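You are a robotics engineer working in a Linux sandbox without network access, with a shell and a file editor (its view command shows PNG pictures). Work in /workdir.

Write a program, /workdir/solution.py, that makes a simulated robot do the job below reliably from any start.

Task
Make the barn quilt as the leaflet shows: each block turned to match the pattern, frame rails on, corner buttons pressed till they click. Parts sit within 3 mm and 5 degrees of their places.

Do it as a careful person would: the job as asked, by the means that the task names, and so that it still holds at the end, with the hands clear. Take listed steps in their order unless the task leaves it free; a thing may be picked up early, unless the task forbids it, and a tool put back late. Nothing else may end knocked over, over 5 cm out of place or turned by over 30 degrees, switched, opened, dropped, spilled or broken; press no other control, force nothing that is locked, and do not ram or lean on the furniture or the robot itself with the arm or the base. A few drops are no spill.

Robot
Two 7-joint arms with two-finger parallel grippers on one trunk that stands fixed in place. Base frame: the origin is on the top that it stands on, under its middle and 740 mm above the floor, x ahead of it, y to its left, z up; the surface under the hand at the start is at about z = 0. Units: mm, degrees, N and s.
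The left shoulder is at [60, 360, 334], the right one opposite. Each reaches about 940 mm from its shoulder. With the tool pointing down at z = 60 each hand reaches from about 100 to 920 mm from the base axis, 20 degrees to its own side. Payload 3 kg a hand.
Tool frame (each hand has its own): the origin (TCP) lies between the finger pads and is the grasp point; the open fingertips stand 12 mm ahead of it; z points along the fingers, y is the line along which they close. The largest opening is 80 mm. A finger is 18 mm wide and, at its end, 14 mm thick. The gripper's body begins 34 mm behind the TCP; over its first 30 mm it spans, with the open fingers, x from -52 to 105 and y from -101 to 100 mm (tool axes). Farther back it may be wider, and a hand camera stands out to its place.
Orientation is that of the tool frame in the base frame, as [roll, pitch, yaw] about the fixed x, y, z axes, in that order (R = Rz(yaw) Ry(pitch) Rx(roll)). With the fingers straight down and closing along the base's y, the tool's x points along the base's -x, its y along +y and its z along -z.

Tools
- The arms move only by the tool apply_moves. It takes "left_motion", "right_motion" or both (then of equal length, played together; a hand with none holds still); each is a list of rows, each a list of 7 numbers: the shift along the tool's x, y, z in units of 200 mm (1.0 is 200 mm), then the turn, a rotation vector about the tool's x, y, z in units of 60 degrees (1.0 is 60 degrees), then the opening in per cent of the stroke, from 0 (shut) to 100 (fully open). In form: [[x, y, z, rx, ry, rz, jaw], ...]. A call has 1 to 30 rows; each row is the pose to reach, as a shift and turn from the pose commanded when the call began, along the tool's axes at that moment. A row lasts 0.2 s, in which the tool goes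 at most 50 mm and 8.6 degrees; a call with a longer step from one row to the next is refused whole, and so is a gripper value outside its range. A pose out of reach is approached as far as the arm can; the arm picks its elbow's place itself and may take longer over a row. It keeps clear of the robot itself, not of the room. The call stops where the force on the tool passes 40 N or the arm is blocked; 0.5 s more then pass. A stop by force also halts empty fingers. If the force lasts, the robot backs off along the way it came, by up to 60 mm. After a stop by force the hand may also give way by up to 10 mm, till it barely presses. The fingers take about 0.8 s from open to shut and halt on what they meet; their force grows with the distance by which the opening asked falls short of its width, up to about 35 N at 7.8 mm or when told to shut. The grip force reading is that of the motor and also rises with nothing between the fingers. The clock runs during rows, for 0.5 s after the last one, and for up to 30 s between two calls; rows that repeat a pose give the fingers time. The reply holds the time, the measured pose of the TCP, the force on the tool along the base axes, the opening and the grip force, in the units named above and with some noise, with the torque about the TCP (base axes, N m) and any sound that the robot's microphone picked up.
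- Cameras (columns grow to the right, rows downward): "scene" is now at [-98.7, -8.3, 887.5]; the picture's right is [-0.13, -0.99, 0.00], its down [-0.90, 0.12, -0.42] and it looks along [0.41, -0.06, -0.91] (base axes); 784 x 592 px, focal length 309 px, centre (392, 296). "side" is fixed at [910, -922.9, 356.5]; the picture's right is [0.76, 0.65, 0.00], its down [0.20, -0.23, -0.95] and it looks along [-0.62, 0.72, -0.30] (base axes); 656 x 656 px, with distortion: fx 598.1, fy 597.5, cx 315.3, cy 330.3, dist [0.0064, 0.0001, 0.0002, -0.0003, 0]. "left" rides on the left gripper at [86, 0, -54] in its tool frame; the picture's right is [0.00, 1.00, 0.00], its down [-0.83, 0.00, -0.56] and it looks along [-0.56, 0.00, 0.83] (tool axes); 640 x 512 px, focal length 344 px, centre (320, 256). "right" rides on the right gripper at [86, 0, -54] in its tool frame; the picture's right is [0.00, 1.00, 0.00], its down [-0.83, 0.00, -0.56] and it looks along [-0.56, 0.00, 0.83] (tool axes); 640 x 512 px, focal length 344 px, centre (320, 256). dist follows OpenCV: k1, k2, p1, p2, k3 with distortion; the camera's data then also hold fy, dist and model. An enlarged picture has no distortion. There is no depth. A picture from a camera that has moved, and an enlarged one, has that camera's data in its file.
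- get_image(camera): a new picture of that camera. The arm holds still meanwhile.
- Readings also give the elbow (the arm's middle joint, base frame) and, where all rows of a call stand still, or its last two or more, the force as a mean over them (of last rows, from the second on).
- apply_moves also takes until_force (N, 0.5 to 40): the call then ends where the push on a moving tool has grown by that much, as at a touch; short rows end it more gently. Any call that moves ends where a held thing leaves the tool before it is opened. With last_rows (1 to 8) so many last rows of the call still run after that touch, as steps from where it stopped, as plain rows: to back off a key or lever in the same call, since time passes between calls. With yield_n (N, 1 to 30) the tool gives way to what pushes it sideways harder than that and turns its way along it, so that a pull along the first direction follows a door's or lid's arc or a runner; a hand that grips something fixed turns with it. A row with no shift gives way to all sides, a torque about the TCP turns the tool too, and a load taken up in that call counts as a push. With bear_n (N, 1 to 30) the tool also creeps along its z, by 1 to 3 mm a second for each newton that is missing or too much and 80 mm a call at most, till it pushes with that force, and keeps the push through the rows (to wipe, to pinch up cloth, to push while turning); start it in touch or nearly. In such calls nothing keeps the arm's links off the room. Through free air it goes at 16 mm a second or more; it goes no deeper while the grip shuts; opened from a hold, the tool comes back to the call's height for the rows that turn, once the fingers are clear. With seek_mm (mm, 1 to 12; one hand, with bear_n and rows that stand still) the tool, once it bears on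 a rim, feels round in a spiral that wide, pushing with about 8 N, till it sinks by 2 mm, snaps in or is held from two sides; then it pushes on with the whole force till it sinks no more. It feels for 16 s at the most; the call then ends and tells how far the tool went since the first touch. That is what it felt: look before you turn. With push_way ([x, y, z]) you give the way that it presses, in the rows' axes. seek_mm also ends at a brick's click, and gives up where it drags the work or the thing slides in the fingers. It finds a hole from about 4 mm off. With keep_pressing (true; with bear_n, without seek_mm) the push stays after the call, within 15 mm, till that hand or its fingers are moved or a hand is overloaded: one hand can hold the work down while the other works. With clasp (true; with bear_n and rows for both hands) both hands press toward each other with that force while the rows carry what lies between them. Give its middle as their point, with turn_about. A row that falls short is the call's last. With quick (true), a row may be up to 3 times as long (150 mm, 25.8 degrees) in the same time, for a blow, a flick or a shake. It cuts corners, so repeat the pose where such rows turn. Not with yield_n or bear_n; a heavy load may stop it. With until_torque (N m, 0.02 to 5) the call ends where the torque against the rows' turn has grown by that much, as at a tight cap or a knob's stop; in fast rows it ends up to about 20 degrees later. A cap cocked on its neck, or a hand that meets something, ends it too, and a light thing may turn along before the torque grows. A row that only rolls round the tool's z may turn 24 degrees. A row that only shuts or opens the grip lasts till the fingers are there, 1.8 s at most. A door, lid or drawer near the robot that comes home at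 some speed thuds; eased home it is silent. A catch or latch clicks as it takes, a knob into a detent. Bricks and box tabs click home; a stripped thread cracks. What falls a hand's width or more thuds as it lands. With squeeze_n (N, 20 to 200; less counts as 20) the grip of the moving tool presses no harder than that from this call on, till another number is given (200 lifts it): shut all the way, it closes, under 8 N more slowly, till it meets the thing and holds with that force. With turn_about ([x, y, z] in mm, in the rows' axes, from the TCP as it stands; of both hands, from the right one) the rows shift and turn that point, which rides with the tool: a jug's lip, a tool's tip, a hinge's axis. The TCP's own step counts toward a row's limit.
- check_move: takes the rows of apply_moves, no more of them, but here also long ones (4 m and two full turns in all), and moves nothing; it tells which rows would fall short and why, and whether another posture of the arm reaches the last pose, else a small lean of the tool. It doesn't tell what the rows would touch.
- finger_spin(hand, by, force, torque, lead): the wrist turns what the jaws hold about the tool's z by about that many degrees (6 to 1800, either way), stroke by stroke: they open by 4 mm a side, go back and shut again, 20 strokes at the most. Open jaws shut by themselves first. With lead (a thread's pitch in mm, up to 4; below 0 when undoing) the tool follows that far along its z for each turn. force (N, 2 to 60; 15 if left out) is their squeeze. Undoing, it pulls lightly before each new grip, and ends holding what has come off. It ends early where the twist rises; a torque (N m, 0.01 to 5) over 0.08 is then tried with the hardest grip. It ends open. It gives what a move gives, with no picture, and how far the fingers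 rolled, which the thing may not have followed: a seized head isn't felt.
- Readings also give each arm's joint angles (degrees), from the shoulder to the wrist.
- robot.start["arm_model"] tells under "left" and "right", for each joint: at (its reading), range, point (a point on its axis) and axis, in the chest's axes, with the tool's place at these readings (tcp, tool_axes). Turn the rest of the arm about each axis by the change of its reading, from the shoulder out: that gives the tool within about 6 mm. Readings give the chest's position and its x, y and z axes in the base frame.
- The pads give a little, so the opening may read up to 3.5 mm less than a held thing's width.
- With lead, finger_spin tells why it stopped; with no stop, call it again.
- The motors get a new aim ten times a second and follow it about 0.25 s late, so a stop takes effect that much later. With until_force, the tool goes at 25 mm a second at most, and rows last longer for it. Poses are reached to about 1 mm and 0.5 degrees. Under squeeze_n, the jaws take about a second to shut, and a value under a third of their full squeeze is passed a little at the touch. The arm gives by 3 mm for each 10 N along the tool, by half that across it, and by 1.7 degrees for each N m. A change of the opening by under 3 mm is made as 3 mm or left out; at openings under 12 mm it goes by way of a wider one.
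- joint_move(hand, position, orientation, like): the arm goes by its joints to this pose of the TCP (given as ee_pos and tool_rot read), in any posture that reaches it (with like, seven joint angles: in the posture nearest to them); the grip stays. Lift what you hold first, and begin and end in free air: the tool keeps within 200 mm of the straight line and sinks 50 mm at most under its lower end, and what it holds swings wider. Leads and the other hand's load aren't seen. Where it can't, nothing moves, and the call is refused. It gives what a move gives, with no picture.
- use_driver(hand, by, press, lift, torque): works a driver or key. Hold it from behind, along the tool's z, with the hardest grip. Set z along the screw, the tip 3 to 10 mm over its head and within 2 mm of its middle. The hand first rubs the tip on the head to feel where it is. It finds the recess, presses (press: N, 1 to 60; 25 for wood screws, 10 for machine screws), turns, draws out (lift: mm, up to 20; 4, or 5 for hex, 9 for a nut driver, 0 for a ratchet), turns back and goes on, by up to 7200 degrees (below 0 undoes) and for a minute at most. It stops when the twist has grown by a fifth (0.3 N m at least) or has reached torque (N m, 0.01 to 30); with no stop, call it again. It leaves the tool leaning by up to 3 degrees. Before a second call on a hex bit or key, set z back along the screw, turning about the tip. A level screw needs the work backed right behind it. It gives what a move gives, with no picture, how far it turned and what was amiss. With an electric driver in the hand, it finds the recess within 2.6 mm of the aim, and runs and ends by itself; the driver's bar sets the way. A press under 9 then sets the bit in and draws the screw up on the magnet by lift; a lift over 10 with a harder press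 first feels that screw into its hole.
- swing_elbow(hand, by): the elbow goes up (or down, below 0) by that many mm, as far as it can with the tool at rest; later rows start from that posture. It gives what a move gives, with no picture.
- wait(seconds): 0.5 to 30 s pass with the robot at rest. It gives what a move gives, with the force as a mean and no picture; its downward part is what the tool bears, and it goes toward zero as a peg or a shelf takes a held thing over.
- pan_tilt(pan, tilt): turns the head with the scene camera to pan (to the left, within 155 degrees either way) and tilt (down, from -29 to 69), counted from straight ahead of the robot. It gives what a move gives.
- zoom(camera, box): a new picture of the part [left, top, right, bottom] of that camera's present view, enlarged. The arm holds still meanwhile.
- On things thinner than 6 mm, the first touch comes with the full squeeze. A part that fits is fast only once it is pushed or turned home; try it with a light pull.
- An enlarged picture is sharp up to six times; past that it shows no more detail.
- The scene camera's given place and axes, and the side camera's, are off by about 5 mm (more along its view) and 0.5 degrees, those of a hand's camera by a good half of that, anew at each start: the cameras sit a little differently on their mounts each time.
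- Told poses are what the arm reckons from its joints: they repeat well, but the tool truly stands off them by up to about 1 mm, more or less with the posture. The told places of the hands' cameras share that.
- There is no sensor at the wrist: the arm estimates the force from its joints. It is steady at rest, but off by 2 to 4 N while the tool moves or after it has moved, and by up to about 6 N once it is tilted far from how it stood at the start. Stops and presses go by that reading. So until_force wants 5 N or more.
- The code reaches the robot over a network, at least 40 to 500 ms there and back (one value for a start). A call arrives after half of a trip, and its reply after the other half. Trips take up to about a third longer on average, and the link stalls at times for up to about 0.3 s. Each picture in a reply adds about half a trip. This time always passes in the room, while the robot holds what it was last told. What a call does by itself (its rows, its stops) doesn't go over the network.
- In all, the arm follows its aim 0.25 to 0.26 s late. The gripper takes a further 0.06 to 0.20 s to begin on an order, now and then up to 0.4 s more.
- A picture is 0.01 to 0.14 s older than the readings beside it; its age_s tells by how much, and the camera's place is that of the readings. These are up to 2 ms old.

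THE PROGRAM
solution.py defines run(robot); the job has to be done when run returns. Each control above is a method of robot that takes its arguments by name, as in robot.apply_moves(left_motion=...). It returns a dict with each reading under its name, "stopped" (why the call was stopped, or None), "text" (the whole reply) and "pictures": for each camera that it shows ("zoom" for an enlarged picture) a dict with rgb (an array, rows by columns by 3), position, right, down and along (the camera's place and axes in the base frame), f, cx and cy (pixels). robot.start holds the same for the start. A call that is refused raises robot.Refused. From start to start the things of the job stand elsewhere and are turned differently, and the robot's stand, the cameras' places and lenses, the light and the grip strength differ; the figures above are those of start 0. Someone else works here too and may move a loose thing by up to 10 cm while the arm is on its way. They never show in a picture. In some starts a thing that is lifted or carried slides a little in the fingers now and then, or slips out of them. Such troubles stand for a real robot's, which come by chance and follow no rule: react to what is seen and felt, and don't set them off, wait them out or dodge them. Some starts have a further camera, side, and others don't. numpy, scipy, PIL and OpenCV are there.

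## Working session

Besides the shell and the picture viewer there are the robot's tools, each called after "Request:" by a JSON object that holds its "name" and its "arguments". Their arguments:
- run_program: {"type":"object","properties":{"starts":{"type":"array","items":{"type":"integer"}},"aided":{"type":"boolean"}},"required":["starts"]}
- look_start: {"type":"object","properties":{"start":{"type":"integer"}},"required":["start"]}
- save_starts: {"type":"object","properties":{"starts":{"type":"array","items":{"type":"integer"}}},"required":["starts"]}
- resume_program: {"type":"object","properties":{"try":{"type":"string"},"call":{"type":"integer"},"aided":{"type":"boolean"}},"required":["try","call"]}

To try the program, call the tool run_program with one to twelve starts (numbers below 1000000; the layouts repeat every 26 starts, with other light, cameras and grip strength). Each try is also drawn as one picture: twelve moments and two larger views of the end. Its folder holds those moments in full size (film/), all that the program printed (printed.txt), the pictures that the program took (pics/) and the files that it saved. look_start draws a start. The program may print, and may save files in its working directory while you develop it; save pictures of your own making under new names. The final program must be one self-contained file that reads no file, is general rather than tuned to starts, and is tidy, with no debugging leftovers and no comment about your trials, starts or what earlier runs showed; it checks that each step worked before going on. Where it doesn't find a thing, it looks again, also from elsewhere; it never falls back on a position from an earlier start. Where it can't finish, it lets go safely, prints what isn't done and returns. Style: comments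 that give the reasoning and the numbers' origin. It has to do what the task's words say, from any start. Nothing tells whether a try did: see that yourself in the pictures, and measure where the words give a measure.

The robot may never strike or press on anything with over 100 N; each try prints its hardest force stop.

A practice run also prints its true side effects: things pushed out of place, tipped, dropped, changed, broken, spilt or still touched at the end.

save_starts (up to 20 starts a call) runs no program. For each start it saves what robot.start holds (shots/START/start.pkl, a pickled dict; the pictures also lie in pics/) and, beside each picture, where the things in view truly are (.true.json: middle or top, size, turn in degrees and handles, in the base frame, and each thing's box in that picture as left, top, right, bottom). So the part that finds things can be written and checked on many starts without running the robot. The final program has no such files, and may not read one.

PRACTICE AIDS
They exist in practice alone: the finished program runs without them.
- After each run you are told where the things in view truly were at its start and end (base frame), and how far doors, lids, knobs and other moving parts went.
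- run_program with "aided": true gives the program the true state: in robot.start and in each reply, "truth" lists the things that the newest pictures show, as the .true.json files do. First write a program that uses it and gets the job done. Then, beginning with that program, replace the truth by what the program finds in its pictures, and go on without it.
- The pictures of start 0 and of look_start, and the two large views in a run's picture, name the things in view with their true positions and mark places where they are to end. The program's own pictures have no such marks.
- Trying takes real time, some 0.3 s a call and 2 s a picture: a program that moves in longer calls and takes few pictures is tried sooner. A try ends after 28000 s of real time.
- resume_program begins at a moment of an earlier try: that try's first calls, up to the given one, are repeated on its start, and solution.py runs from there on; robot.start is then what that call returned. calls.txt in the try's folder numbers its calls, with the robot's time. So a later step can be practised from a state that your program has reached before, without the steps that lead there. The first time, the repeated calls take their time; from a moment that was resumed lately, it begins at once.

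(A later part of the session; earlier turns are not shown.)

```bash
cd /workdir; cat src/a_base.py src/b_kit.py src/c_arm.py
```

```text
"""Assemble the barn quilt on its backing board, in the order of the leaflet.

The head camera gives a rough map of the table.  Each part is then measured with a hand camera,
taken by a grasp that a model of the arms finds reachable both where the part lies and at its
place, measured again in the fingers against the board, set down, pressed home and checked.
Lengths are in mm, angles in degrees, forces in N; poses are 4 x 4 matrices in the base frame.
"""
import copy
import itertools
import re

import cv2
import numpy as np
from scipy.spatial.transform import Rotation

RANDOM = np.random.default_rng(0)


class Setback(Exception):
    """A step did not work; the job looks again and goes on another way."""


# ---------------------------------------------------------------------------------- geometry

def pose(position=(0, 0, 0), rotation=None):
    T = np.eye(4)
    T[:3, 3] = position
    if rotation is not None:
        T[:3, :3] = rotation
    return T


def shift(x=0.0, y=0.0, z=0.0):
    return pose((x, y, z))


def turn(axis, degrees):
    """A turn about axis 0, 1 or 2 (x, y, z); an array of angles gives a stack of poses."""
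    angle = np.radians(degrees)
    i, j = (axis + 1) % 3, (axis + 2) % 3
    T = np.zeros(np.shape(angle) + (4, 4))
    T[..., axis, axis] = T[..., 3, 3] = 1
    T[..., i, i] = T[..., j, j] = np.cos(angle)
    T[..., j, i] = np.sin(angle)
    T[..., i, j] = -np.sin(angle)
    return T


def flat(x, y, yaw, z=0.0):
    """The pose of something that lies level."""
    return shift(x, y, z) @ turn(2, yaw)


def nudge(step):
    """The pose of a small step: three shifts, then a rotation vector in radians."""
    return pose(step[:3], Rotation.from_rotvec(step[3:]).as_matrix())


def step_of(T):
    return np.r_[T[:3, 3], Rotation.from_matrix(T[:3, :3]).as_rotvec()]


def inverse(T):
    return np.linalg.inv(T)


def apply(T, points):
    """Points (n x 3) carried by one pose or by a stack of them."""
    return points @ np.swapaxes(T[..., :3, :3], -1, -2) + T[..., None, :3, 3]


def yaw_of(T):
    return np.degrees(np.arctan2(T[..., 1, 0], T[..., 0, 0]))


def lean_of(T):
    return np.degrees(np.arccos(np.clip(T[2, 2], -1, 1)))


def wrap(angle, period=360.0):
    return (angle + period / 2) % period - period / 2


def gap(A, B):
    """How far apart two poses are over the table."""
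    return float(np.hypot(*(A[:2, 3] - B[:2, 3])))


def angle_between(A, B):
    return np.degrees(np.linalg.norm(step_of(inverse(A) @ B)[3:]))


def pose_distance(A, B):
    """One measure for shift and turn, in which 10 degrees count as 20 mm."""
    return np.linalg.norm((A - B)[..., :3, :] * [80, 80, 80, 1], axis=(-1, -2))


def levelled(T, z=0.0):
    return flat(*T[:2, 3], yaw_of(T), z)


def footprint(points):
    return cv2.convexHull(np.float32(points[:, :2]))


def overlap(points, others):
    """The area of the table that two convex solids both cover."""
    return cv2.intersectConvexConvex(footprint(points), footprint(others))[0]


def lattice(*axes):
    return np.array(list(itertools.product(*axes)), float)


def box_corners(half_x, half_y, *heights):
    return lattice((-half_x, half_x), (-half_y, half_y), heights)


def circle(radius, *heights, sides=20):
    angle = np.linspace(0, 2 * np.pi, sides, endpoint=False)
    return np.vstack([np.c_[radius * np.cos(angle), radius * np.sin(angle), np.full(sides, z)]
                      for z in heights])


# ----------------------------------------------------------------------------------- the kit

# The colour classes of pixels.  PALE wood and the BACKGROUND occur only in sketches of a model.
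TABLE, WHITE, WOOD, YELLOW, RED, BLUE, GREEN, UNSEEN, PALE, BACKGROUND = range(10)
NEW = UNSEEN + 1      # is added to the class of a pixel that no known thing accounts for

# Sizes are those of models fitted to close pictures of the kit.  Every thing has its origin in
# the middle of its underside.
BOARD_HALF, BOARD_TOP = 100.0, 12.0
STUD_HALF, STUD_TOP = 13.0, 24.0      # the ribs are as high; both end in a 2 mm chamfer
PITCH, FRAME = 50.0, 87.5             # from stud to stud; from the middle to the ribs and pins
QUILT_TOP = 32.0                      # seated blocks and rails, and the bare pins
QUARTERS = turn(2, np.arange(4) * 90.0)


class Kind:
    """A kind of part: its shape, its colours and the turns that leave it looking the same."""

    def __init__(self, name, colour, half, height, period, white_patch=None):
        self.name, self.colour, self.half, self.height = name, colour, np.array(half), height
        self.period, self.round = period, colour == WHITE
        # Rounded edges are taken as chamfers: 0.5 mm on blocks and rails, about 1 mm on buttons.
        if self.round:
            self.corners = np.r_[circle(half[0], 1.2, height - 2), circle(half[0] - 1.2, 0), circle(half[0] - 0.8, height)]
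        else:
            self.corners = np.r_[box_corners(*half, 0.5, height - 0.5), box_corners(*(self.half - 0.5), 0, height)]
        self.patch, self.pieces = None, [(self.corners, colour)]      # convex pieces in the order of painting
        if white_patch:
            self.patch = np.c_[np.array(white_patch) * self.half, np.full(len(white_patch), height)]
            self.pieces.append((self.patch, WHITE))
        self.top, self.top_colours = self._top_face()
        self.skin, self.normals = self._skin()
        self.foot = self._rim(0.0, -2.0)
        self.turns = turn(2, np.arange(0.0, 360, period))

    def nearest_turn(self, T, other):
        """Of the poses in which the part looks as it does at T, the one most like another pose."""
        spin = yaw_of(inverse(T) @ other)
        return T @ turn(2, spin if self.round else spin - wrap(spin, self.period))

    def _top_face(self):
        counts = (15, 3) if self.half[0] > 2 * self.half[1] else (6, 6)
        axes = [np.linspace(2.5 - h, h - 2.5, n) for h, n in zip(self.half, counts)]
        points = lattice(*axes, [self.height])
        if self.round:
            points = points[np.hypot(points[:, 0], points[:, 1]) < self.half[0] - 1.5]
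        points = points[np.abs(self._depth_in_patch(points)) > 2]
        return points, self.colours_at(points)

    def _depth_in_patch(self, points):
        if self.patch is None:
            return np.full(len(points), -np.inf)
        return np.array([cv2.pointPolygonTest(footprint(self.patch), tuple(p[:2]), True) for p in points])

    def colours_at(self, points):
        return np.where((self._depth_in_patch(points) > 0) & (points[:, 2] == self.height), WHITE, self.colour)

    def _skin(self):
        """Points about 10 mm apart on all faces, out to the edges, and outward normals as long as
        a quarter of their share of area."""
        half, points, normals = np.r_[self.half, self.height / 2], [], []
        spread = [np.linspace(0.6 / h - 1, 1 - 0.6 / h, 2 * max(int(h // 10) + 1, 2)) for h in half]
        for axis, side in itertools.product(range(3), (-1, 1)):
            face = lattice(*spread[:axis], [side], *spread[axis + 1:])
            outward = np.tile(side * np.eye(3)[axis], (len(face), 1))
            if self.round:      # the square is drawn in to a circle
                face[:, :2] *= (np.abs(face[:, :2]).max(1) / np.hypot(face[:, 0], face[:, 1]))[:, None]
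                outward = outward if axis == 2 else face * [1, 1, 0]
            points.append((face + [0, 0, 1]) * half)
            normals.append(outward * half.prod() / half[axis] / len(face))
        return np.vstack(points), np.vstack(normals)

    def _rim(self, z, grow):
        if self.round:
            return circle(self.half[0] + grow, z, sides=12)
        points = lattice(np.linspace(-1, 1, 7), np.linspace(-1, 1, 5), [0])
        points = points[np.abs(points).max(1) == 1]
        return points * [*(self.half + grow), 0] + [0, 0, z]


CENTRE = Kind("yellow block", YELLOW, (24.5, 24.5), 20.0, 90)
STRIPED = Kind("blue striped block", BLUE, (24.5, 24.5), 20.0, 360, [(0, -1), (1, -1), (1, 1), (0, 1)])
TRIANGLE = Kind("red triangle block", RED, (24.5, 24.5), 20.0, 360, [(1, -1), (1, 1), (-1, 1)])
RAIL = Kind("frame rail", GREEN, (74.5, 12.0), 20.0, 180)
BUTTON = Kind("corner button", WHITE, (12.1, 12.1), 31.0, 30)
STEPS = (CENTRE, STRIPED, TRIANGLE, RAIL, BUTTON)     # the leaflet's steps 2 to 6

# The places on the board.  The leaflet's view from above has the blue halves and the red
# corners toward the yellow block, so every white patch (+x, +y of its part) points outward.
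PLACES = {CENTRE: [shift(0, 0, BOARD_TOP)],
          STRIPED: list(QUARTERS @ shift(PITCH, 0, BOARD_TOP)),
          TRIANGLE: list(QUARTERS @ shift(PITCH, PITCH, BOARD_TOP)),
          RAIL: list(QUARTERS @ shift(0, FRAME, BOARD_TOP)),
          BUTTON: list(QUARTERS @ shift(FRAME, FRAME, BOARD_TOP))}


def chamfered(half_x, half_y):
    return np.r_[box_corners(half_x, half_y, STUD_TOP - 2), box_corners(half_x - 2, half_y - 2, STUD_TOP)]


# What stands on the bare board at each kind of place: its pale head, in the frame of the part.
PEGS = {CENTRE: chamfered(STUD_HALF, STUD_HALF), STRIPED: chamfered(STUD_HALF, STUD_HALF),
        TRIANGLE: chamfered(STUD_HALF, STUD_HALF), RAIL: chamfered(50, 4),
        BUTTON: np.r_[circle(3.5, QUILT_TOP - 1, sides=10), circle(2.6, QUILT_TOP, sides=10)]}
PEGS = {kind: corners - [0, 0, BOARD_TOP] for kind, corners in PEGS.items()}
SLAB = box_corners(BOARD_HALF, BOARD_HALF, 0, BOARD_TOP)
BOARD_FACE = lattice(*[np.linspace(-94, 94, 9)] * 2, [BOARD_TOP])


class Part:
    """A loose part; blur is the size in mm of a pixel of the picture that it was measured in."""

    def __init__(self, kind, T, blur=0.0):
        self.kind, self.T, self.blur = kind, T, blur

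    def corners(self):
        return apply(self.T, self.kind.corners)

    def meets(self, other):
        return gap(self.T, other.T) < 150 and overlap(self.corners(), other.corners()) > 120

    def astray(self):
        """Whether it lies any other way than flat on the table with its top up."""
        return apply(self.T, self.kind.foot)[:, 2].max() > 5

    def toppled(self):
        return lean_of(self.T) > 45

    def upper_side(self):
        """The direction in its own frame, as a yaw, of the side that a toppled part turns up."""
        side = np.degrees(np.arctan2(self.T[2, 1], self.T[2, 0]))
        return side if self.kind.round else side - wrap(side, 90)

    def stance(self):
        """A frame on the face that is underneath, with z up and y across the part where the
        fingers can span it, and the part's half sizes in that frame."""
        tip = turn(1, 90 * round(lean_of(self.T) / 90))
        side = turn(2, self.upper_side() if 45 < lean_of(self.T) < 135 else 0)
        half = np.r_[self.kind.half, self.kind.height / 2] @ np.abs(tip if self.kind.round else side @ tip)[:3, :3]
        if half[1] > STROKE / 2:
            tip, half = tip @ turn(2, 90), half[[1, 0, 2]]
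        return shift(z=self.kind.height / 2) @ side @ tip @ shift(z=-half[2]), half

    def rests(self):
        """Attitudes, standing on z = 0, in which to set it down, each with a cost.  The hand can
        turn it by a quarter at the most; let go 12 degrees past its balance, it falls the rest."""
        if not self.toppled():
            return [(np.eye(4), 0)]
        upside_down = lean_of(self.T) > 135
        to_edge = self.kind.half[1] if upside_down else self.kind.height / 2
        spare = 90 - 12 - np.degrees(np.arctan2(to_edge, self.stance()[1][2]))
        attitudes = [(turn(1, -short - 90 * upside_down) @ turn(2, -side), short / 6) for short in (0, spare / 2, spare)
                     for side in ((90, -90) if upside_down else (self.upper_side(),))]
        return [(shift(z=-apply(T, self.kind.corners)[:, 2].min()) @ T, cost) for T, cost in attitudes]


class Place:
    def __init__(self, kind, on_board):
        self.kind, self.on_board, self.filled = kind, on_board, False
        self.pressed_again = False


class Board:
    def __init__(self, T):
        self.T = T
        self.places = [Place(kind, T) for kind in STEPS for T in PLACES[kind]]

    def open_places(self, kind=None):
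        return [p for p in self.places if not p.filled and kind in (None, p.kind)]

    def place_under(self, part):
        """The open place that a part has dropped into, fully or in part; or None.  Its corners
        may be 5 mm off over the table, since its neighbours hide much of its outline."""
        for place in self.open_places(part.kind):
            seat = part.kind.nearest_turn(self.T @ place.on_board, part.T)
            if np.abs(apply(seat, part.kind.corners) - part.corners())[:, :2].max() < 5 and part.T[2, 3] < STUD_TOP:
                return place
        return None

    def seated(self):
        return [Part(place.kind, self.T @ place.on_board) for place in self.places if place.filled]

    def solids(self):
        """The convex pieces of the board as it is now, in its own frame."""
        return [SLAB] + [apply(p.on_board, p.kind.corners if p.filled else PEGS[p.kind]) for p in self.places]

    def pieces(self, view):
        """Convex pieces with their colours, in the order in which to paint them for a view.
        The upright sides of the pegs are too dark against the board to give an edge."""
        eye, sides, tops = apply(inverse(self.T), view.T[None, :3, 3])[0], [], []
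        for place in sorted(self.places, key=lambda place: -gap(place.on_board, shift(*eye))):
            kind, T = place.kind, place.on_board
            if not place.filled:
                peg = [(apply(T, np.r_[PEGS[kind], PEGS[kind] * [1, 1, 0]]), UNSEEN), (apply(T, PEGS[kind]), PALE)]
                sides += peg
                tops += peg[1:] * kind.round
            else:
                sides.append((apply(T, kind.corners), kind.colour))
                top = kind.corners[kind.corners[:, 2] + BOARD_TOP > QUILT_TOP - 1] if not kind.round else np.r_[
                    kind.corners[kind.corners[:, 2] > 20], circle(kind.half[0], QUILT_TOP - BOARD_TOP)]
                tops += [(apply(T, top), kind.colour)] + [(apply(T, points), colour) for points, colour in kind.pieces[1:]]
        return [(SLAB, WOOD)] + sides + sorted(tops, key=lambda piece: piece[0][:, 2].max() > QUILT_TOP + 1)


# ---------------------------------------------------------------------------------- the arms

# Both arms are Franka arms: its published link table (a, d, alpha) and joint ranges.
SHOULDERS = {"left": np.array([60.0, 360.0]), "right": np.array([60.0, -360.0])}
OTHER = {"left": "right", "right": "left"}
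LINKS = np.array([turn(0, alpha) @ shift(a, 0, d) for a, d, alpha in (
    (0, 333, 0), (0, 0, -90), (0, 316, 90), (82.5, 0, 90), (-82.5, 384, -90), (0, 0, 90), (88, 0, 90))])
FLANGE_TO_TCP = {"left": shift(z=207) @ turn(2, 225), "right": shift(z=207) @ turn(2, 135)}
LOWEST = np.array([-164.0, -99, -164, -174, -164, 1, -164]) + 2.5      # 2.5 degrees to spare
HIGHEST = np.array([164.0, 99, 164, -6, 164, 213, 164]) - 2.5
# How the robot counts the same joints: mirrored on the left, with other zeros at the wrist.
SIGNS = {"left": np.array([-1, 1, -1, -1, -1, -1, -1]), "right": np.array([1, 1, 1, -1, 1, -1, 1])}
ZEROS = {"left": np.array([0, 0, 0, 0, 0, 180, -45]), "right": np.array([0, 0, 0, 0, 0, 180, 45])}
FINGERS_DOWN = turn(1, 180)

# Spheres (x, y, z, radius) that fill the links as the cameras show them; 8 is the tool frame.
BALLS = {
    0: [(0, 0, 25, 73), (0, 0, 85, 63), (0, 0, 130, 57), (-80, 35, 30, 66), (-80, -35, 30, 66), (-55, 0, 70, 62)],
    1: [(0, 0, -170, 56), (0, -10, -125, 56), (0, -35, -80, 56), (0, -62, -40, 56), (0, -75, 0, 57), (0, -30, 0, 57)],
    2: [(0, 0, 30, 57), (0, 0, 75, 57), (0, -40, 62, 56), (0, -80, 35, 56), (0, -125, 10, 56), (0, -170, 0, 56)],
    3: [(0, 0, -100, 56), (20, 15, -65, 56), (50, 35, -35, 56), (82.5, 56, 0, 57), (82.5, 25, 0, 57)],
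    4: [(0, 0, 25, 57), (0, 0, 56, 57), (-32, 35, 35, 56), (-62, 65, 15, 56), (-82.5, 100, 0, 56)],
    5: [(0, 0, -230, 56), (0, 15, -190, 52), (0, 45, -150, 42), (0, 72, -110, 34), (0, 85, -70, 34),
        (0, 85, -35, 38), (0, 80, 0, 48), (0, 40, 0, 46)],
    6: [(0, 0, 10, 48), (45, 5, 10, 46), (88, 35, 0, 48), (88, -10, 0, 46)],
    7: [(0, 0, 78, 46)],
    8: [(92, 0, -62, 22), (70, 0, -85, 10), (50, 0, -100, 10), (-40, 0, -62, 20), (55, 0, -122, 24)]
    + [(0, y, z, 31) for y in (-72, -36, 0, 36, 72) for z in (-62, -92)]}
BALL_LINK = np.concatenate([[link] * len(balls) for link, balls in BALLS.items()])
BALL_CENTRE, BALL_RADIUS = np.hsplit(np.vstack(list(BALLS.values())), [3])
BALL_RADIUS = BALL_RADIUS[:, 0]
CAMERA_BALL = int(np.argmax(BALL_LINK == 8))
# The edges of the gripper's body, of the box on its back and of the camera that face the table.
# Box and camera come down to the parts in a tilt, so their points leave no room for a corner.
HAND_UNDERSIDE = np.r_[lattice((-20, 20), np.linspace(-100, 100, 11), [-34]),
                       lattice((-31, 31), np.linspace(-100, 100, 11), [-55]),
                       lattice([-53], np.linspace(-18, 18, 7), (-44, -49, -55, -62, -70, -80)),
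                       lattice([106], np.linspace(-16, 16, 5), (-42, -48, -55, -62)),
                       lattice((80, 92, 100), np.linspace(-16, 16, 5), [-42])]
STROKE, FINGERTIP, FINGER_HALF, FINGER_THICK = 80.0, 12.0, 9.0, 14.0
CAMERA = shift(86, 0, -54) @ turn(1, -34.2) @ turn(2, 90)


def finger_points(opening):
    """Points on both fingers; behind its pad a finger flares out by 16 mm."""
    pad = lattice((-FINGER_HALF, 0, FINGER_HALF), (0, FINGER_THICK / 2, FINGER_THICK), (FINGERTIP, 4, -6))
    one = np.r_[pad, lattice((-11, 11), (14, 30), [-30])] + [0, opening / 2, 0]
    return np.r_[one, one * [1, -1, 1]]


def hand_points(opening):
    """The fingers and, with 3 mm to spare, the underside of the gripper."""
    return np.r_[finger_points(opening), HAND_UNDERSIDE + [0, 0, 3]]


def tool_pose(position, yaw, tilt=0.0):
    """Fingers down with the camera opposite to yaw; a tilt above 0 lifts the camera."""
    return shift(*position) @ turn(2, yaw) @ FINGERS_DOWN @ turn(1, tilt)


def heading(T):
    """The yaw of a tool pose, from its closing line, which stays level in any tilt."""
    return np.degrees(np.arctan2(-T[..., 0, 1], T[..., 1, 1]))


def link_frames(hand, q):
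    """The frames of the base, the seven links and the tool for postures q (... x 7)."""
    joints = LINKS @ turn(2, q)
    frames = np.empty(np.shape(q)[:-1] + (9, 4, 4))
    frames[..., 0, :, :] = shift(*SHOULDERS[hand], 1)
    for i in range(7):
        frames[..., i + 1, :, :] = frames[..., i, :, :] @ joints[..., i, :, :]
    frames[..., 8, :, :] = frames[..., 7, :, :] @ FLANGE_TO_TCP[hand]
    return frames


def tool_at(hand, q):
    return link_frames(hand, q)[..., 8, :, :]


def ball_centres(frames):
    return np.concatenate([apply(frames[..., link, :, :], BALL_CENTRE[BALL_LINK == link]) for link in BALLS], -2)


def apart(hand, q, other):
    """How far any bit of the arm is from where it is in another posture.  The joint angles
    don't tell: with the upper arm upright, the first and third joints stand in for each other."""
    first, second = ball_centres(link_frames(hand, np.array([q, other])))[:, BALL_LINK >= 3]
    return np.linalg.norm(first - second, axis=1).max()


def reach(hand, q, goals, rounds, lowest=LOWEST, highest=HIGHEST):
    """Postures near q (n x 7) for the goal poses, by least joint motion as the robot's own
    control does it, and whether they get there.  A radian counts as 200 mm."""
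    q = np.array(q, float)
    busy = np.arange(len(q))
    for remaining in range(rounds, -1, -1):
        frames = link_frames(hand, q[busy])
        tool, goal = frames[:, 8], goals[busy]
        twist = np.cross(tool[:, :3, :3], goal[:, :3, :3], axis=1).sum(2) / 2
        error = np.c_[goal[:, :3, 3] - tool[:, :3, 3], 200 * twist]
        size = np.linalg.norm(error, axis=1)
        off = (size > 0.7) | ((tool[:, :3, :3] * goal[:, :3, :3]).sum((1, 2)) < 0)
        busy, frames, error, size = busy[off], frames[off], error[off], size[off]
        if not len(busy) or not remaining:
            break
        error *= np.minimum(1, 120 / np.maximum(size, 1))[:, None]
        axes = frames[:, 1:8, :3, 2]
        J = np.concatenate([np.cross(axes, frames[:, 8:, :3, 3] - frames[:, 1:8, :3, 3]), 200 * axes], 2)
        for _ in range(2):      # the second pass leaves out the joints that are at a stop
            pull = np.linalg.solve(np.swapaxes(J, 1, 2) @ J + 100 * np.eye(6), error[..., None])
            step = np.degrees((J @ pull)[..., 0])
            stuck = ((q[busy] <= lowest) & (step < 0)) | ((q[busy] >= highest) & (step > 0))
            if not stuck.any():
                break
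            J[stuck] = 0
        q[busy] = np.clip(q[busy] + step, lowest, highest)
    arrived = np.ones(len(q), bool)
    arrived[busy] = False
    return q, arrived


def first_guess(hand, goals, swing):
    """An elbow-up posture toward each goal, with the elbow swung aside by about so much."""
    wrist = goals[:, :2, 3] - 207 * goals[:, :2, 2] - SHOULDERS[hand]
    azimuth = np.degrees(np.arctan2(wrist[:, 1], wrist[:, 0]))
    stretch = np.clip((np.hypot(*wrist.T) - 300) / 500, 0, 1)
    q = np.zeros((len(goals), 7))
    q[:, 0], q[:, 1], q[:, 2] = azimuth - swing, 15 + 45 * stretch, 0.8 * swing
    q[:, 3], q[:, 4], q[:, 5] = -160 + 100 * stretch, -swing, 165 - 50 * stretch
    q = np.clip(q, LOWEST, HIGHEST)
    flange = link_frames(hand, q)[:, 8]
    along_x = (goals[:, :3, 0] * flange[:, :3, 0]).sum(1) + (goals[:, :3, 1] * flange[:, :3, 1]).sum(1)
    along_y = (goals[:, :3, 0] * flange[:, :3, 1]).sum(1) - (goals[:, :3, 1] * flange[:, :3, 0]).sum(1)
    q[:, 6] = np.degrees(np.arctan2(along_y, along_x))
    return np.clip(q, LOWEST, HIGHEST)


def between(A, B, stride=40.0, angle=8.0):
    """Poses on the straight way from A to B, B included."""
    step = step_of(inverse(A) @ B)
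    count = max(1, np.linalg.norm(step[:3]) / stride, np.degrees(np.linalg.norm(step[3:])) / angle)
    count = int(np.ceil(count))
    return [A @ nudge(step * k / count) for k in range(1, count + 1)]


def along(start, waypoints, stride=40.0):
    return [T for A, B in zip([start] + list(waypoints), waypoints) for T in between(A, B, stride)]
```

```bash
cd /workdir; cat src/d_vision.py
```

```text
# ------------------------------------------------------------------------------------ vision

# Colour classes by log(R/G) and log(B/G) less those of the table, which takes out the cast of
# camera and light: the middle of each class and its spread.
HUES = np.array([(0, 0, 0.07), (0.19, -0.11, 0.08), (0.44, -0.45, 0.11), (0.42, -1.5, 0.22),
                 (1.45, -0.12, 0.25), (-0.26, 0.58, 0.14), (-0.31, -0.42, 0.12)], np.float32)


class Camera:
    """What has been learnt about one camera: its true mount and how it shows the table."""

    def __init__(self):
        self.mount = np.eye(4)      # the true pose in the frame of the told one
        self.calibrated = False
        self.table_hue = None

    def label(self, rgb):
        logs = np.log(rgb + 6)
        hue = np.dstack([logs[..., 0] - logs[..., 1], logs[..., 2] - logs[..., 1]])
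        self.follow_table(hue[::4, ::4][rgb[::4, ::4, 1] > 60])
        hue -= self.table_hue
        misfit = [((hue[..., 0] - a) ** 2 + (hue[..., 1] - b) ** 2) / spread ** 2 for a, b, spread in HUES]
        return np.argmin(misfit, 0).astype(np.uint8)

    def follow_table(self, hues):
        """Of the pale colours the table's is the bluest; later pictures only correct it."""
        if self.table_hue is None:
            pale = hues[np.abs(hues).max(1) < 0.42]
            bluish = pale[:, 1] - pale[:, 0]
            self.table_hue = np.median(pale[bluish >= np.percentile(bluish, 88)], 0)
        for _ in range(2):
            table = hues[np.linalg.norm(hues - self.table_hue, axis=1) < 0.08]
            if len(table) > 1500:
                self.table_hue = np.median(table, 0)


class View:
    """A picture with its camera's pose and the colour class of each pixel."""

    def __init__(self, picture, camera):
        axes = np.c_[picture["right"], picture["down"], picture["along"]]
        self.told = pose(picture["position"], Rotation.from_matrix(axes).as_matrix())
        self.camera, self.focal = camera, picture["f"]
        self.centre = np.array([picture["cx"], picture["cy"]]) - 0.5      # pixel centres at whole numbers
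        self.rgb = cv2.GaussianBlur(picture["rgb"].astype(np.float32), (0, 0), 0.8)
        self.labels = camera.label(self.rgb)

    @property
    def T(self):
        return self.told @ self.camera.mount

    def local(self, points):
        T = self.T
        return (points - T[:3, 3]) @ T[:3, :3]

    def pixels(self, local):
        return self.centre + self.focal * local[..., :2] / np.maximum(local[..., 2:], 1)

    def read(self, pixels):
        height, width = self.labels.shape
        u, v = np.rint(pixels[..., 0]).astype(int), np.rint(pixels[..., 1]).astype(int)
        inside = (u >= 0) & (u < width) & (v >= 0) & (v < height)
        return np.where(inside, self.labels[v * inside, u * inside], UNSEEN)

    def labels_at(self, points):
        return self.read(self.pixels(self.local(points)))

    def paint(self, points, label):
        """Give a class to what the convex hull of these points covers."""
        local = self.local(points)
        local = local[local[:, 2] > 10]
        if len(local) > 2:
            hull = cv2.convexHull(np.rint(np.clip(self.pixels(local), -2e4, 2e4)).astype(np.int32))
            cv2.fillConvexPoly(self.labels, hull, int(label))

    def hide(self, points):
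        self.paint(points, UNSEEN)

    def sketch(self, T, pieces):
        """The view as it would be if it showed nothing but a thing at pose T."""
        view = copy.copy(self)
        view.labels = np.full_like(self.labels, BACKGROUND)
        for corners, colour in pieces:
            view.paint(apply(T, corners), colour)
        return view

    def hide_balls(self, centres, radii):
        for centre, radius in zip(centres, radii):
            sight = centre - self.T[:3, 3]
            distance = np.linalg.norm(sight)
            if distance > 1.1 * radius:
                across = np.linalg.svd(sight[None])[2][1:]
                rim = circle(radius * distance / np.sqrt(distance ** 2 - radius ** 2), 0, sides=14)
                self.hide(centre + rim[:, :2] @ across)

    def without(self, solids):
        """This view with some more things hidden."""
        view = copy.copy(self)
        view.labels = self.labels.copy()
        for points in solids:
            view.hide(points)
        return view


def outline_points(view, T, corners):
    """Points 5 px apart along the outline of a convex solid (in its frame), and the outward normals."""
    local = view.local(apply(T, corners))
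    if local[:, 2].min() < 5:
        return np.zeros((0, 3)), np.zeros((0, 2))
    pixels = view.pixels(local)
    hull = cv2.convexHull(pixels.astype(np.float32), returnPoints=False)[:, 0]
    first, second = hull, np.roll(hull, -1)
    sides = pixels[second] - pixels[first]
    lengths = np.hypot(*sides.T)
    counts = np.clip(lengths // 5, lengths > 1.5, 60).astype(int)
    side = np.repeat(np.arange(len(hull)), counts)
    share = (np.arange(len(side)) - (np.cumsum(counts) - counts)[side] + 0.5) / counts[side]
    points = corners[first[side]] + share[:, None] * (corners[second] - corners[first])[side]
    return points, sides[side, ::-1] * [1, -1] / lengths[side, None]


def find_edges(view, pixels, normals, inner, outer, span):
    """Along each normal, the strongest step from the inner to the outer class within span pixels.
    Gives the offsets, and where a step was found and where it could have been seen."""
    offsets = np.arange(-span - 5, span + 6)
    line = (pixels[:, None] + offsets[:, None] * normals[:, None]).astype(np.float32)
    labels = view.read(line)
    rgb = cv2.remap(view.rgb, line[..., 0], line[..., 1], cv2.INTER_LINEAR)
    within = labels == np.where(inner == PALE, WOOD, inner)[:, None]
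    beyond = np.where((outer == BACKGROUND)[:, None], ~within & (labels != UNSEEN), labels == outer[:, None])

    def window(values, *shifts):
        return sum(values[:, 5 + k:6 + k + 2 * span] for k in shifts)

    fits = window(within.astype(int), -4, -3, -2) + window(beyond.astype(int), 2, 3, 4) == 6
    before, after = window(rgb, -3, -2, -1), window(rgb, 1, 2, 3)
    contrast = np.log((before + 18) / (after + 18))
    strength = fits * np.where(((inner == PALE) & (outer == WOOD))[:, None], contrast.mean(2) - 0.1, np.abs(contrast).max(2))
    rows, best = np.arange(len(line)), strength.argmax(1)
    profile = (rgb * (before - after)[rows, best][:, None]).sum(2)
    slope = profile[:, :-2] - profile[:, 2:]
    peak = best + 2 + slope[rows[:, None], best[:, None] + np.arange(2, 7)].argmax(1)
    a, b, c = (slope[rows, peak + k] for k in (-1, 0, 1))
    fraction = np.clip(0.5 * (a - c) / np.minimum(a - 2 * b + c, -1e-3), -1, 1)
    visible = (labels[:, span + 1:span + 10] != UNSEEN).all(1)
    return offsets[peak + 1] + fraction, strength[rows, best] > 0.1, visible


class Edges:
    """The edges that a view shows within span mm of those in a sketch of a thing at pose T."""

    def __init__(self, view, T, pieces, span):
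        sketch = view.sketch(T, pieces)
        pieces = [piece for piece in pieces if piece[1] != UNSEEN]
        traced = [outline_points(view, T, corners) for corners, _ in pieces]
        points, normals = (np.vstack(column) for column in zip(*traced))
        inner = np.repeat([colour for _, colour in pieces], [len(each) for each, _ in traced])
        local = view.local(apply(T, points))
        pixels = view.pixels(local)
        outer = sketch.read(pixels + 3 * normals)
        keep = (sketch.read(pixels - 1.5 * normals) == inner) & (sketch.read(pixels + 1.5 * normals) == outer)
        keep &= (outer != inner) & (outer != UNSEEN) & (outer != PALE) & (view.read(pixels) != UNSEEN)
        self.view, self.visible, self.scale = view, 0, 1.0
        self.points, self.normals, self.targets = points[:0], normals[:0], pixels[:0]
        if keep.any():
            self.scale = view.focal / np.median(local[keep, 2])
            self.span = int(np.clip(span * self.scale, 2, 40))
            offsets, found, visible = find_edges(view, pixels[keep], normals[keep], inner[keep], outer[keep], self.span)
            self.visible = max(visible.sum(), found.sum())
            self.points, self.normals = points[keep][found], normals[keep][found]
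            self.targets = pixels[keep][found] + offsets[found, None] * self.normals

    def misfit(self, T):
        """The misses in pixels, and their change with a step of the thing and of the camera."""
        local = self.view.local(apply(T, self.points))
        miss = ((self.targets - self.view.pixels(local)) * self.normals).sum(1)
        gain = np.c_[self.normals, -(self.normals * local[:, :2]).sum(1) / local[:, 2]] * self.view.focal / local[:, 2:]
        in_thing = gain @ self.view.T[:3, :3].T @ T[:3, :3]
        return miss, np.c_[in_thing, np.cross(self.points, in_thing)], -np.c_[gain, np.cross(local, gain)]


def misfits(edges, T):
    return [np.concatenate(column) for column in zip(*(each.misfit(T) for each in edges))]


def weights(miss, scale):
    """Cauchy weights; neighbouring points share their errors, so each counts as 1.5 px uncertain."""
    return 1 / (1 + (miss / scale) ** 2) / 1.5 ** 2


def doubt(shifts, turns):
    """The weights of a prior with these standard deviations in mm and degrees."""
    return np.diag(1 / np.r_[shifts, np.radians(turns)] ** 2)


class Fit:
    """The pose near a guess at which a thing's outlines lie on the edges in some views.
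    share: the part of the visible outline that was found; spread: the doubt left in each axis."""

    def __init__(self, views, guess, pieces, prior, spans=(6, 3, 1.5)):
        self.T = guess
        for span in spans:
            edges = [Edges(view, self.T, pieces, span) for view in views]
            for scale in np.maximum(0.5, span * edges[0].scale * np.array([0.5, 0.25, 0.12, 0.06])):
                miss, J, _ = misfits(edges, self.T)
                weighted = J.T * weights(miss, scale)
                normal = weighted @ J + prior
                self.T = self.T @ nudge(np.linalg.solve(normal, weighted @ miss - prior @ step_of(inverse(guess) @ self.T)))
        self.count = int((np.abs(misfits(edges, self.T)[0]) < 1.5).sum())
        self.visible = sum(each.visible for each in edges)
        self.share = self.count / max(self.visible, 12)
        self.spread = np.sqrt(np.diag(np.linalg.inv(normal)))


def calibrate(camera, views, board, area):
    """Fit the camera's mount and the level board's pose to views of it from several sides.  The
    board is within an area; if it was moved between the views, the later ones count."""
    loose, starts = doubt([8, 8, 5], [1, 1, 4]), []
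    for view in views:
        rough = find_board(view, board, area)
        fit = Fit([view], rough.T if rough else board.T, board.pieces(view), loose, (14, 8, 4, 2))
        if fit.share > 0.5:
            starts = [(other, T) for other, T in starts if gap(T, fit.T) < 15] + [(view, fit.T)]
    if len(starts) < 2:
        return False
    edges = [Edges(view, T, board.pieces(view), 1.2) for view, T in starts]
    # The arm's own error is common to all points of a view, so the pictures tell far less than
    # their many points suggest.  To match that, the mount gets a seventh of its told doubt.
    prior = np.zeros((12, 12))
    prior[:6, :6] = doubt([50, 50, 0.002], [0.002, 0.002, 20])
    prior[6:, 6:] = doubt([0.4, 0.4, 0.6], [0.04] * 3)
    first = board.T = levelled(starts[0][1])
    for scale in (20, 20, 10, 5, 3, 3):
        miss, of_board, of_camera = misfits(edges, board.T)
        J = np.c_[of_board, of_camera]
        weighted = J.T * weights(miss, scale)
        drift = np.r_[step_of(inverse(first) @ board.T), step_of(camera.mount)]
        step = np.linalg.solve(weighted @ J + prior, weighted @ miss - prior @ drift)
        board.T, camera.mount = board.T @ nudge(step[:6]), camera.mount @ nudge(step[6:])
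    camera.calibrated = True
    return True


def votes(count, **worth):
    """A table of what each colour class is worth at each of count points."""
    table = np.full((count, UNSEEN + 1), worth.pop("others", 0.0), np.float32)
    table[:, UNSEEN] = 0
    for name, value in worth.items():
        table[:, {"table": TABLE, "white": WHITE, "wood": WOOD}[name]] = value
    return table


def best_turns(view, points, table, centres, yaws):
    """For a pattern of points put level at each centre: the best mean vote and its yaw."""
    turned = (apply(turn(2, yaws), points) @ view.T[:3, :3]).astype(np.float32)
    origins = view.local(centres).astype(np.float32)
    chunks = np.array_split(origins, 1 + len(origins) * turned.size // 1500000)
    scores = np.concatenate([table[np.arange(len(points)), view.read(view.pixels(c[:, None, None] + turned))].mean(2)
                             for c in chunks])
    return scores.max(1), yaws[scores.argmax(1)]


def pattern(kind):
    """A part's top has to show its colours, and no table may show where its foot is."""
    top = votes(len(kind.top), others=-1.0)
    top[np.arange(len(top)), kind.top_colours] = 1
    foot = votes(len(kind.foot), table=-1.0, white=float(kind.patch is not None))
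    foot[:, kind.colour] = 1
    return np.r_[kind.top, kind.foot], np.r_[top, foot]


def grid_over(polygon, stride):
    """A level grid over a convex polygon's bounds, and which of its nodes lie inside."""
    low, high = polygon.min(0), polygon.max(0)
    nodes = np.dstack(np.meshgrid(np.arange(low[0], high[0], stride), np.arange(low[1], high[1], stride), [0.0]))
    inside = np.zeros(nodes.shape[:2], np.uint8)
    cv2.fillConvexPoly(inside, cv2.convexHull(np.int32((polygon - low) / stride)), 1)
    return nodes, inside > 0


def opened(mask, size):
    return cv2.morphologyEx(mask.astype(np.uint8), cv2.MORPH_OPEN, np.ones((size, size)))


LYING_LEVEL = doubt([10, 10, 0.5], [0.2, 0.2, 10])


def find_parts(view, kind, area, z=0.0):
    """The parts of a kind that lie the right way up at height z within a convex area."""
    nodes, inside = grid_over(area, 3.0)
    labels = view.labels_at(nodes + [0, 0, z + kind.height])
    seeds = cv2.dilate(opened(labels == kind.colour, 3), np.ones((3, 3))) > 0
    centres = nodes[seeds & inside & (labels != TABLE)] + [0, 0, z]
    if not len(centres):
        return []
    yaws = np.zeros(1) if kind.round else np.arange(0, kind.period, 4.0 if kind is RAIL else 9.0)
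    scores, yaws = best_turns(view, *pattern(kind), centres, yaws)
    found = []
    while scores.max() > 0.5:
        k = scores.argmax()
        guess = flat(*centres[k, :2], yaws[k], z)
        scores[(np.abs(apply(inverse(guess), centres)[:, :2]) < kind.half + 0.7 * kind.half[1]).all(1)] = 0
        fit = Fit([view], guess, kind.pieces, LYING_LEVEL, (12, 6, 2))
        if fit.share > 0.55 and fit.count > 13 and fit.spread[:2].max() < 3 and all(gap(fit.T, T) > 15 for T in found):
            found.append(flat(*fit.T[:2, 3], yaw_of(fit.T), z))
    return found


def find_board(view, board, area):
    """The fit of the board within a convex area, or None; its yaw is taken nearest the last one."""
    around = apply(QUARTERS, lattice([BOARD_HALF + 12], np.linspace(-90, 90, 7), [0])).reshape(-1, 3)
    filled = [place for place in board.places if place.filled]
    points = [BOARD_FACE, around]
    tables = [votes(len(BOARD_FACE), others=1.0 if filled else -1.0, wood=1.0, table=-1.0), votes(len(around), wood=-1.0, table=1.0)]
    for place in filled:
        some = slice(0, len(place.kind.top), 4)
        points.append(apply(place.on_board, place.kind.top[some]))
        tables.append(pattern(place.kind)[1][some])
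    nodes, inside = grid_over(area, 7.0)
    covered = ~np.isin(view.labels_at(nodes + [0, 0, BOARD_TOP]), (TABLE, UNSEEN))
    centres = nodes[inside & (cv2.blur(np.float32(covered), (15, 15)) > 0.6)]
    if not len(centres):
        return None
    scores, yaws = best_turns(view, np.vstack(points), np.vstack(tables), centres, yaw_of(board.T) + np.arange(-45, 45, 5.0))
    k = scores.argmax()
    guess = flat(*centres[k, :2], yaws[k])
    in_view = (view.labels_at(apply(guess, np.vstack(points))) != UNSEEN).mean()
    fit = Fit([view], guess, board.pieces(view), doubt([10, 10, 2], [0.3, 0.3, 5]), (10, 6, 3, 1.5))
    return fit if scores[k] > max(0.15, 0.45 * in_view) and fit.share > 0.35 else None


STRAY_SIGHT = 240.0      # a part that fell is looked at from this far


def with_news(view, kind, known):
    """A copy of a view in which NEW is added to the class of each pixel that has a colour of this
    kind of part where none of the known parts accounts for it."""
    marked = view.without([])
    for colour in {kind.colour, *kind.top_colours}:
        rest = view.without([part.corners() for part in known if part.kind.colour == colour] +
                            [apply(part.T, part.kind.patch) for part in known if colour == WHITE and part.kind.patch is not None])
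        marked.labels[opened(rest.labels == colour, 4) > 0] += NEW
    return marked


def find_stray(views, kind, area, ground):
    """The pose of a part that may lie any way on the ground, from views marked by with_news; or
    None.  A crowd of poses is bred to cover the new pixels, and the best is fitted to the edges."""
    nodes, inside = grid_over(area, 5.0)
    nodes = (nodes[inside][:, None] + lattice([0], [0], (8, 18, 28, 38, 48))).reshape(-1, 3)
    labels = np.array([view.labels_at(nodes) for view in views])
    support = (labels >= NEW).sum(0) - 2 * (labels == TABLE).sum(0) - 9 * (ground.over(nodes) < 0)
    if support.max() < 1:
        return None
    colours, rows = kind.colours_at(kind.skin), np.arange(len(kind.skin))
    table = np.full((len(rows), 2 * NEW), -1.0)
    table[:, UNSEEN], table[rows, colours], table[rows, colours + NEW] = 0, 0.2, 1
    middle = shift(z=kind.height / 2)

    def worth(poses):
        """About 1 for a part whose top shows as it should; less if it floats or is sunk in something."""
        points, normals = apply(poses, kind.skin), kind.normals @ np.swapaxes(poses[:, :3, :3], 1, 2)
        total = np.zeros(len(poses))
        for view in views:
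            sight = view.T[:3, 3] - points
            distance = np.linalg.norm(sight, axis=2, keepdims=True)
            shown = np.maximum((normals * sight / distance ** 3).sum(2), 0) * STRAY_SIGHT ** 2
            shown *= (ground.over(points + 5 * sight / distance) > 0) & (ground.over(points + 15 * sight / distance) > 0)
            total += (shown * table[rows, view.labels_at(points)]).sum(1)
        height = ground.over(apply(poses @ middle, 0.85 * apply(inverse(middle), kind.skin)))
        return total / len(views) / kind.half.prod() - np.clip(-height, 0, 4).mean(1) / 2 - np.maximum(height.min(1) - 4, 0) / 30

    count = 2400
    crowd = turn(2, RANDOM.uniform(0, 360, count)) @ turn(1, RANDOM.choice((0, 0, 15, 30, 90, 90, 180), count))
    crowd = crowd @ turn(2, 90 * RANDOM.integers(4, size=count))
    crowd[:, :3, 3] = RANDOM.choice(nodes[support == support.max()], count)
    crowd = crowd @ inverse(middle)
    levers = np.array([kind.half[1], kind.half[0], kind.half[0]])
    for size in np.geomspace(8, 0.7, 16):      # mm; the turns move the ends by as much
        best = crowd[np.argsort(-worth(crowd))[:int(12 * size)]]
        steps = np.tile(np.eye(4), (700, 1, 1))
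        steps[:, :3, 3] = RANDOM.normal(0, 0.6 * size, (700, 3))
        steps[:, :3, :3] = Rotation.from_rotvec(RANDOM.normal(0, size, (700, 3)) / levers).as_matrix()
        crowd = np.r_[best, RANDOM.choice(best, 700) @ middle @ steps @ inverse(middle)]
    plain = [view.without([]) for view in views]
    for view in plain:
        view.labels %= NEW
    # A rail is nearly as high as it is wide, so only its edges tell how it is rolled.
    roll = np.degrees(np.arctan2(best[0, 2, 1], best[0, 2, 2]))
    starts = best[0] @ middle @ turn(0, [-roll, 90 - roll, 0] if kind is RAIL else [0]) @ inverse(middle)
    fits = [Fit(plain, T, kind.pieces, doubt([3, 3, 3], [6, 6, 6]), (5, 3, 1.5, 1)) for T in starts]
    fit = max(fits, key=lambda fit: fit.share + 0.1 * (lean_of(fit.T) < 30))
    bred, fitted = worth(np.array([best[0], fit.T]))
    print("worth", bred, fitted, [(round(fit.share, 2), round(lean_of(fit.T))) for fit in fits])
    if bred < 0.25 or fit.share < 0.35:
        return None
    return right_way_up(plain, kind, fit.T if fitted > 0.75 * bred else best[0])      # hidden edges mislead a fit


def right_way_up(views, kind, T):
    """A part without a pattern has the same outline upside down; its socket, a dark spot in the
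    middle of the underside, tells which it is.  With neither face in view the top is taken to be up."""
    if kind.patch is not None:
        return T
    flipped = T @ shift(z=kind.height) @ turn(0, 180)
    facing, k, view = max(((U[:3, 2] @ sight / np.linalg.norm(sight), k, view) for k, U in enumerate((T, flipped))
                           for view in views for sight in [view.T[:3, 3] - U[:3, 3]]), key=lambda option: option[0])
    shown, other = (T, flipped) if k == 0 else (flipped, T)
    points = np.r_[circle(1.5, kind.height, sides=6), lattice((-2, 0, 2), np.array([-1, 1]) * (kind.half[1] - 4), [kind.height])]
    pixels = np.float32(view.pixels(view.local(apply(shown, points))))
    light = cv2.remap(view.rgb, pixels[None, :, 0], pixels[None, :, 1], cv2.INTER_LINEAR)[0].sum(1)
    print("socket", facing, np.median(light[:6]) / max(np.median(light[6:]), 1), lean_of(shown))
    return other if facing > 0.3 and np.median(light[:6]) < 0.8 * np.median(light[6:]) else shown
```

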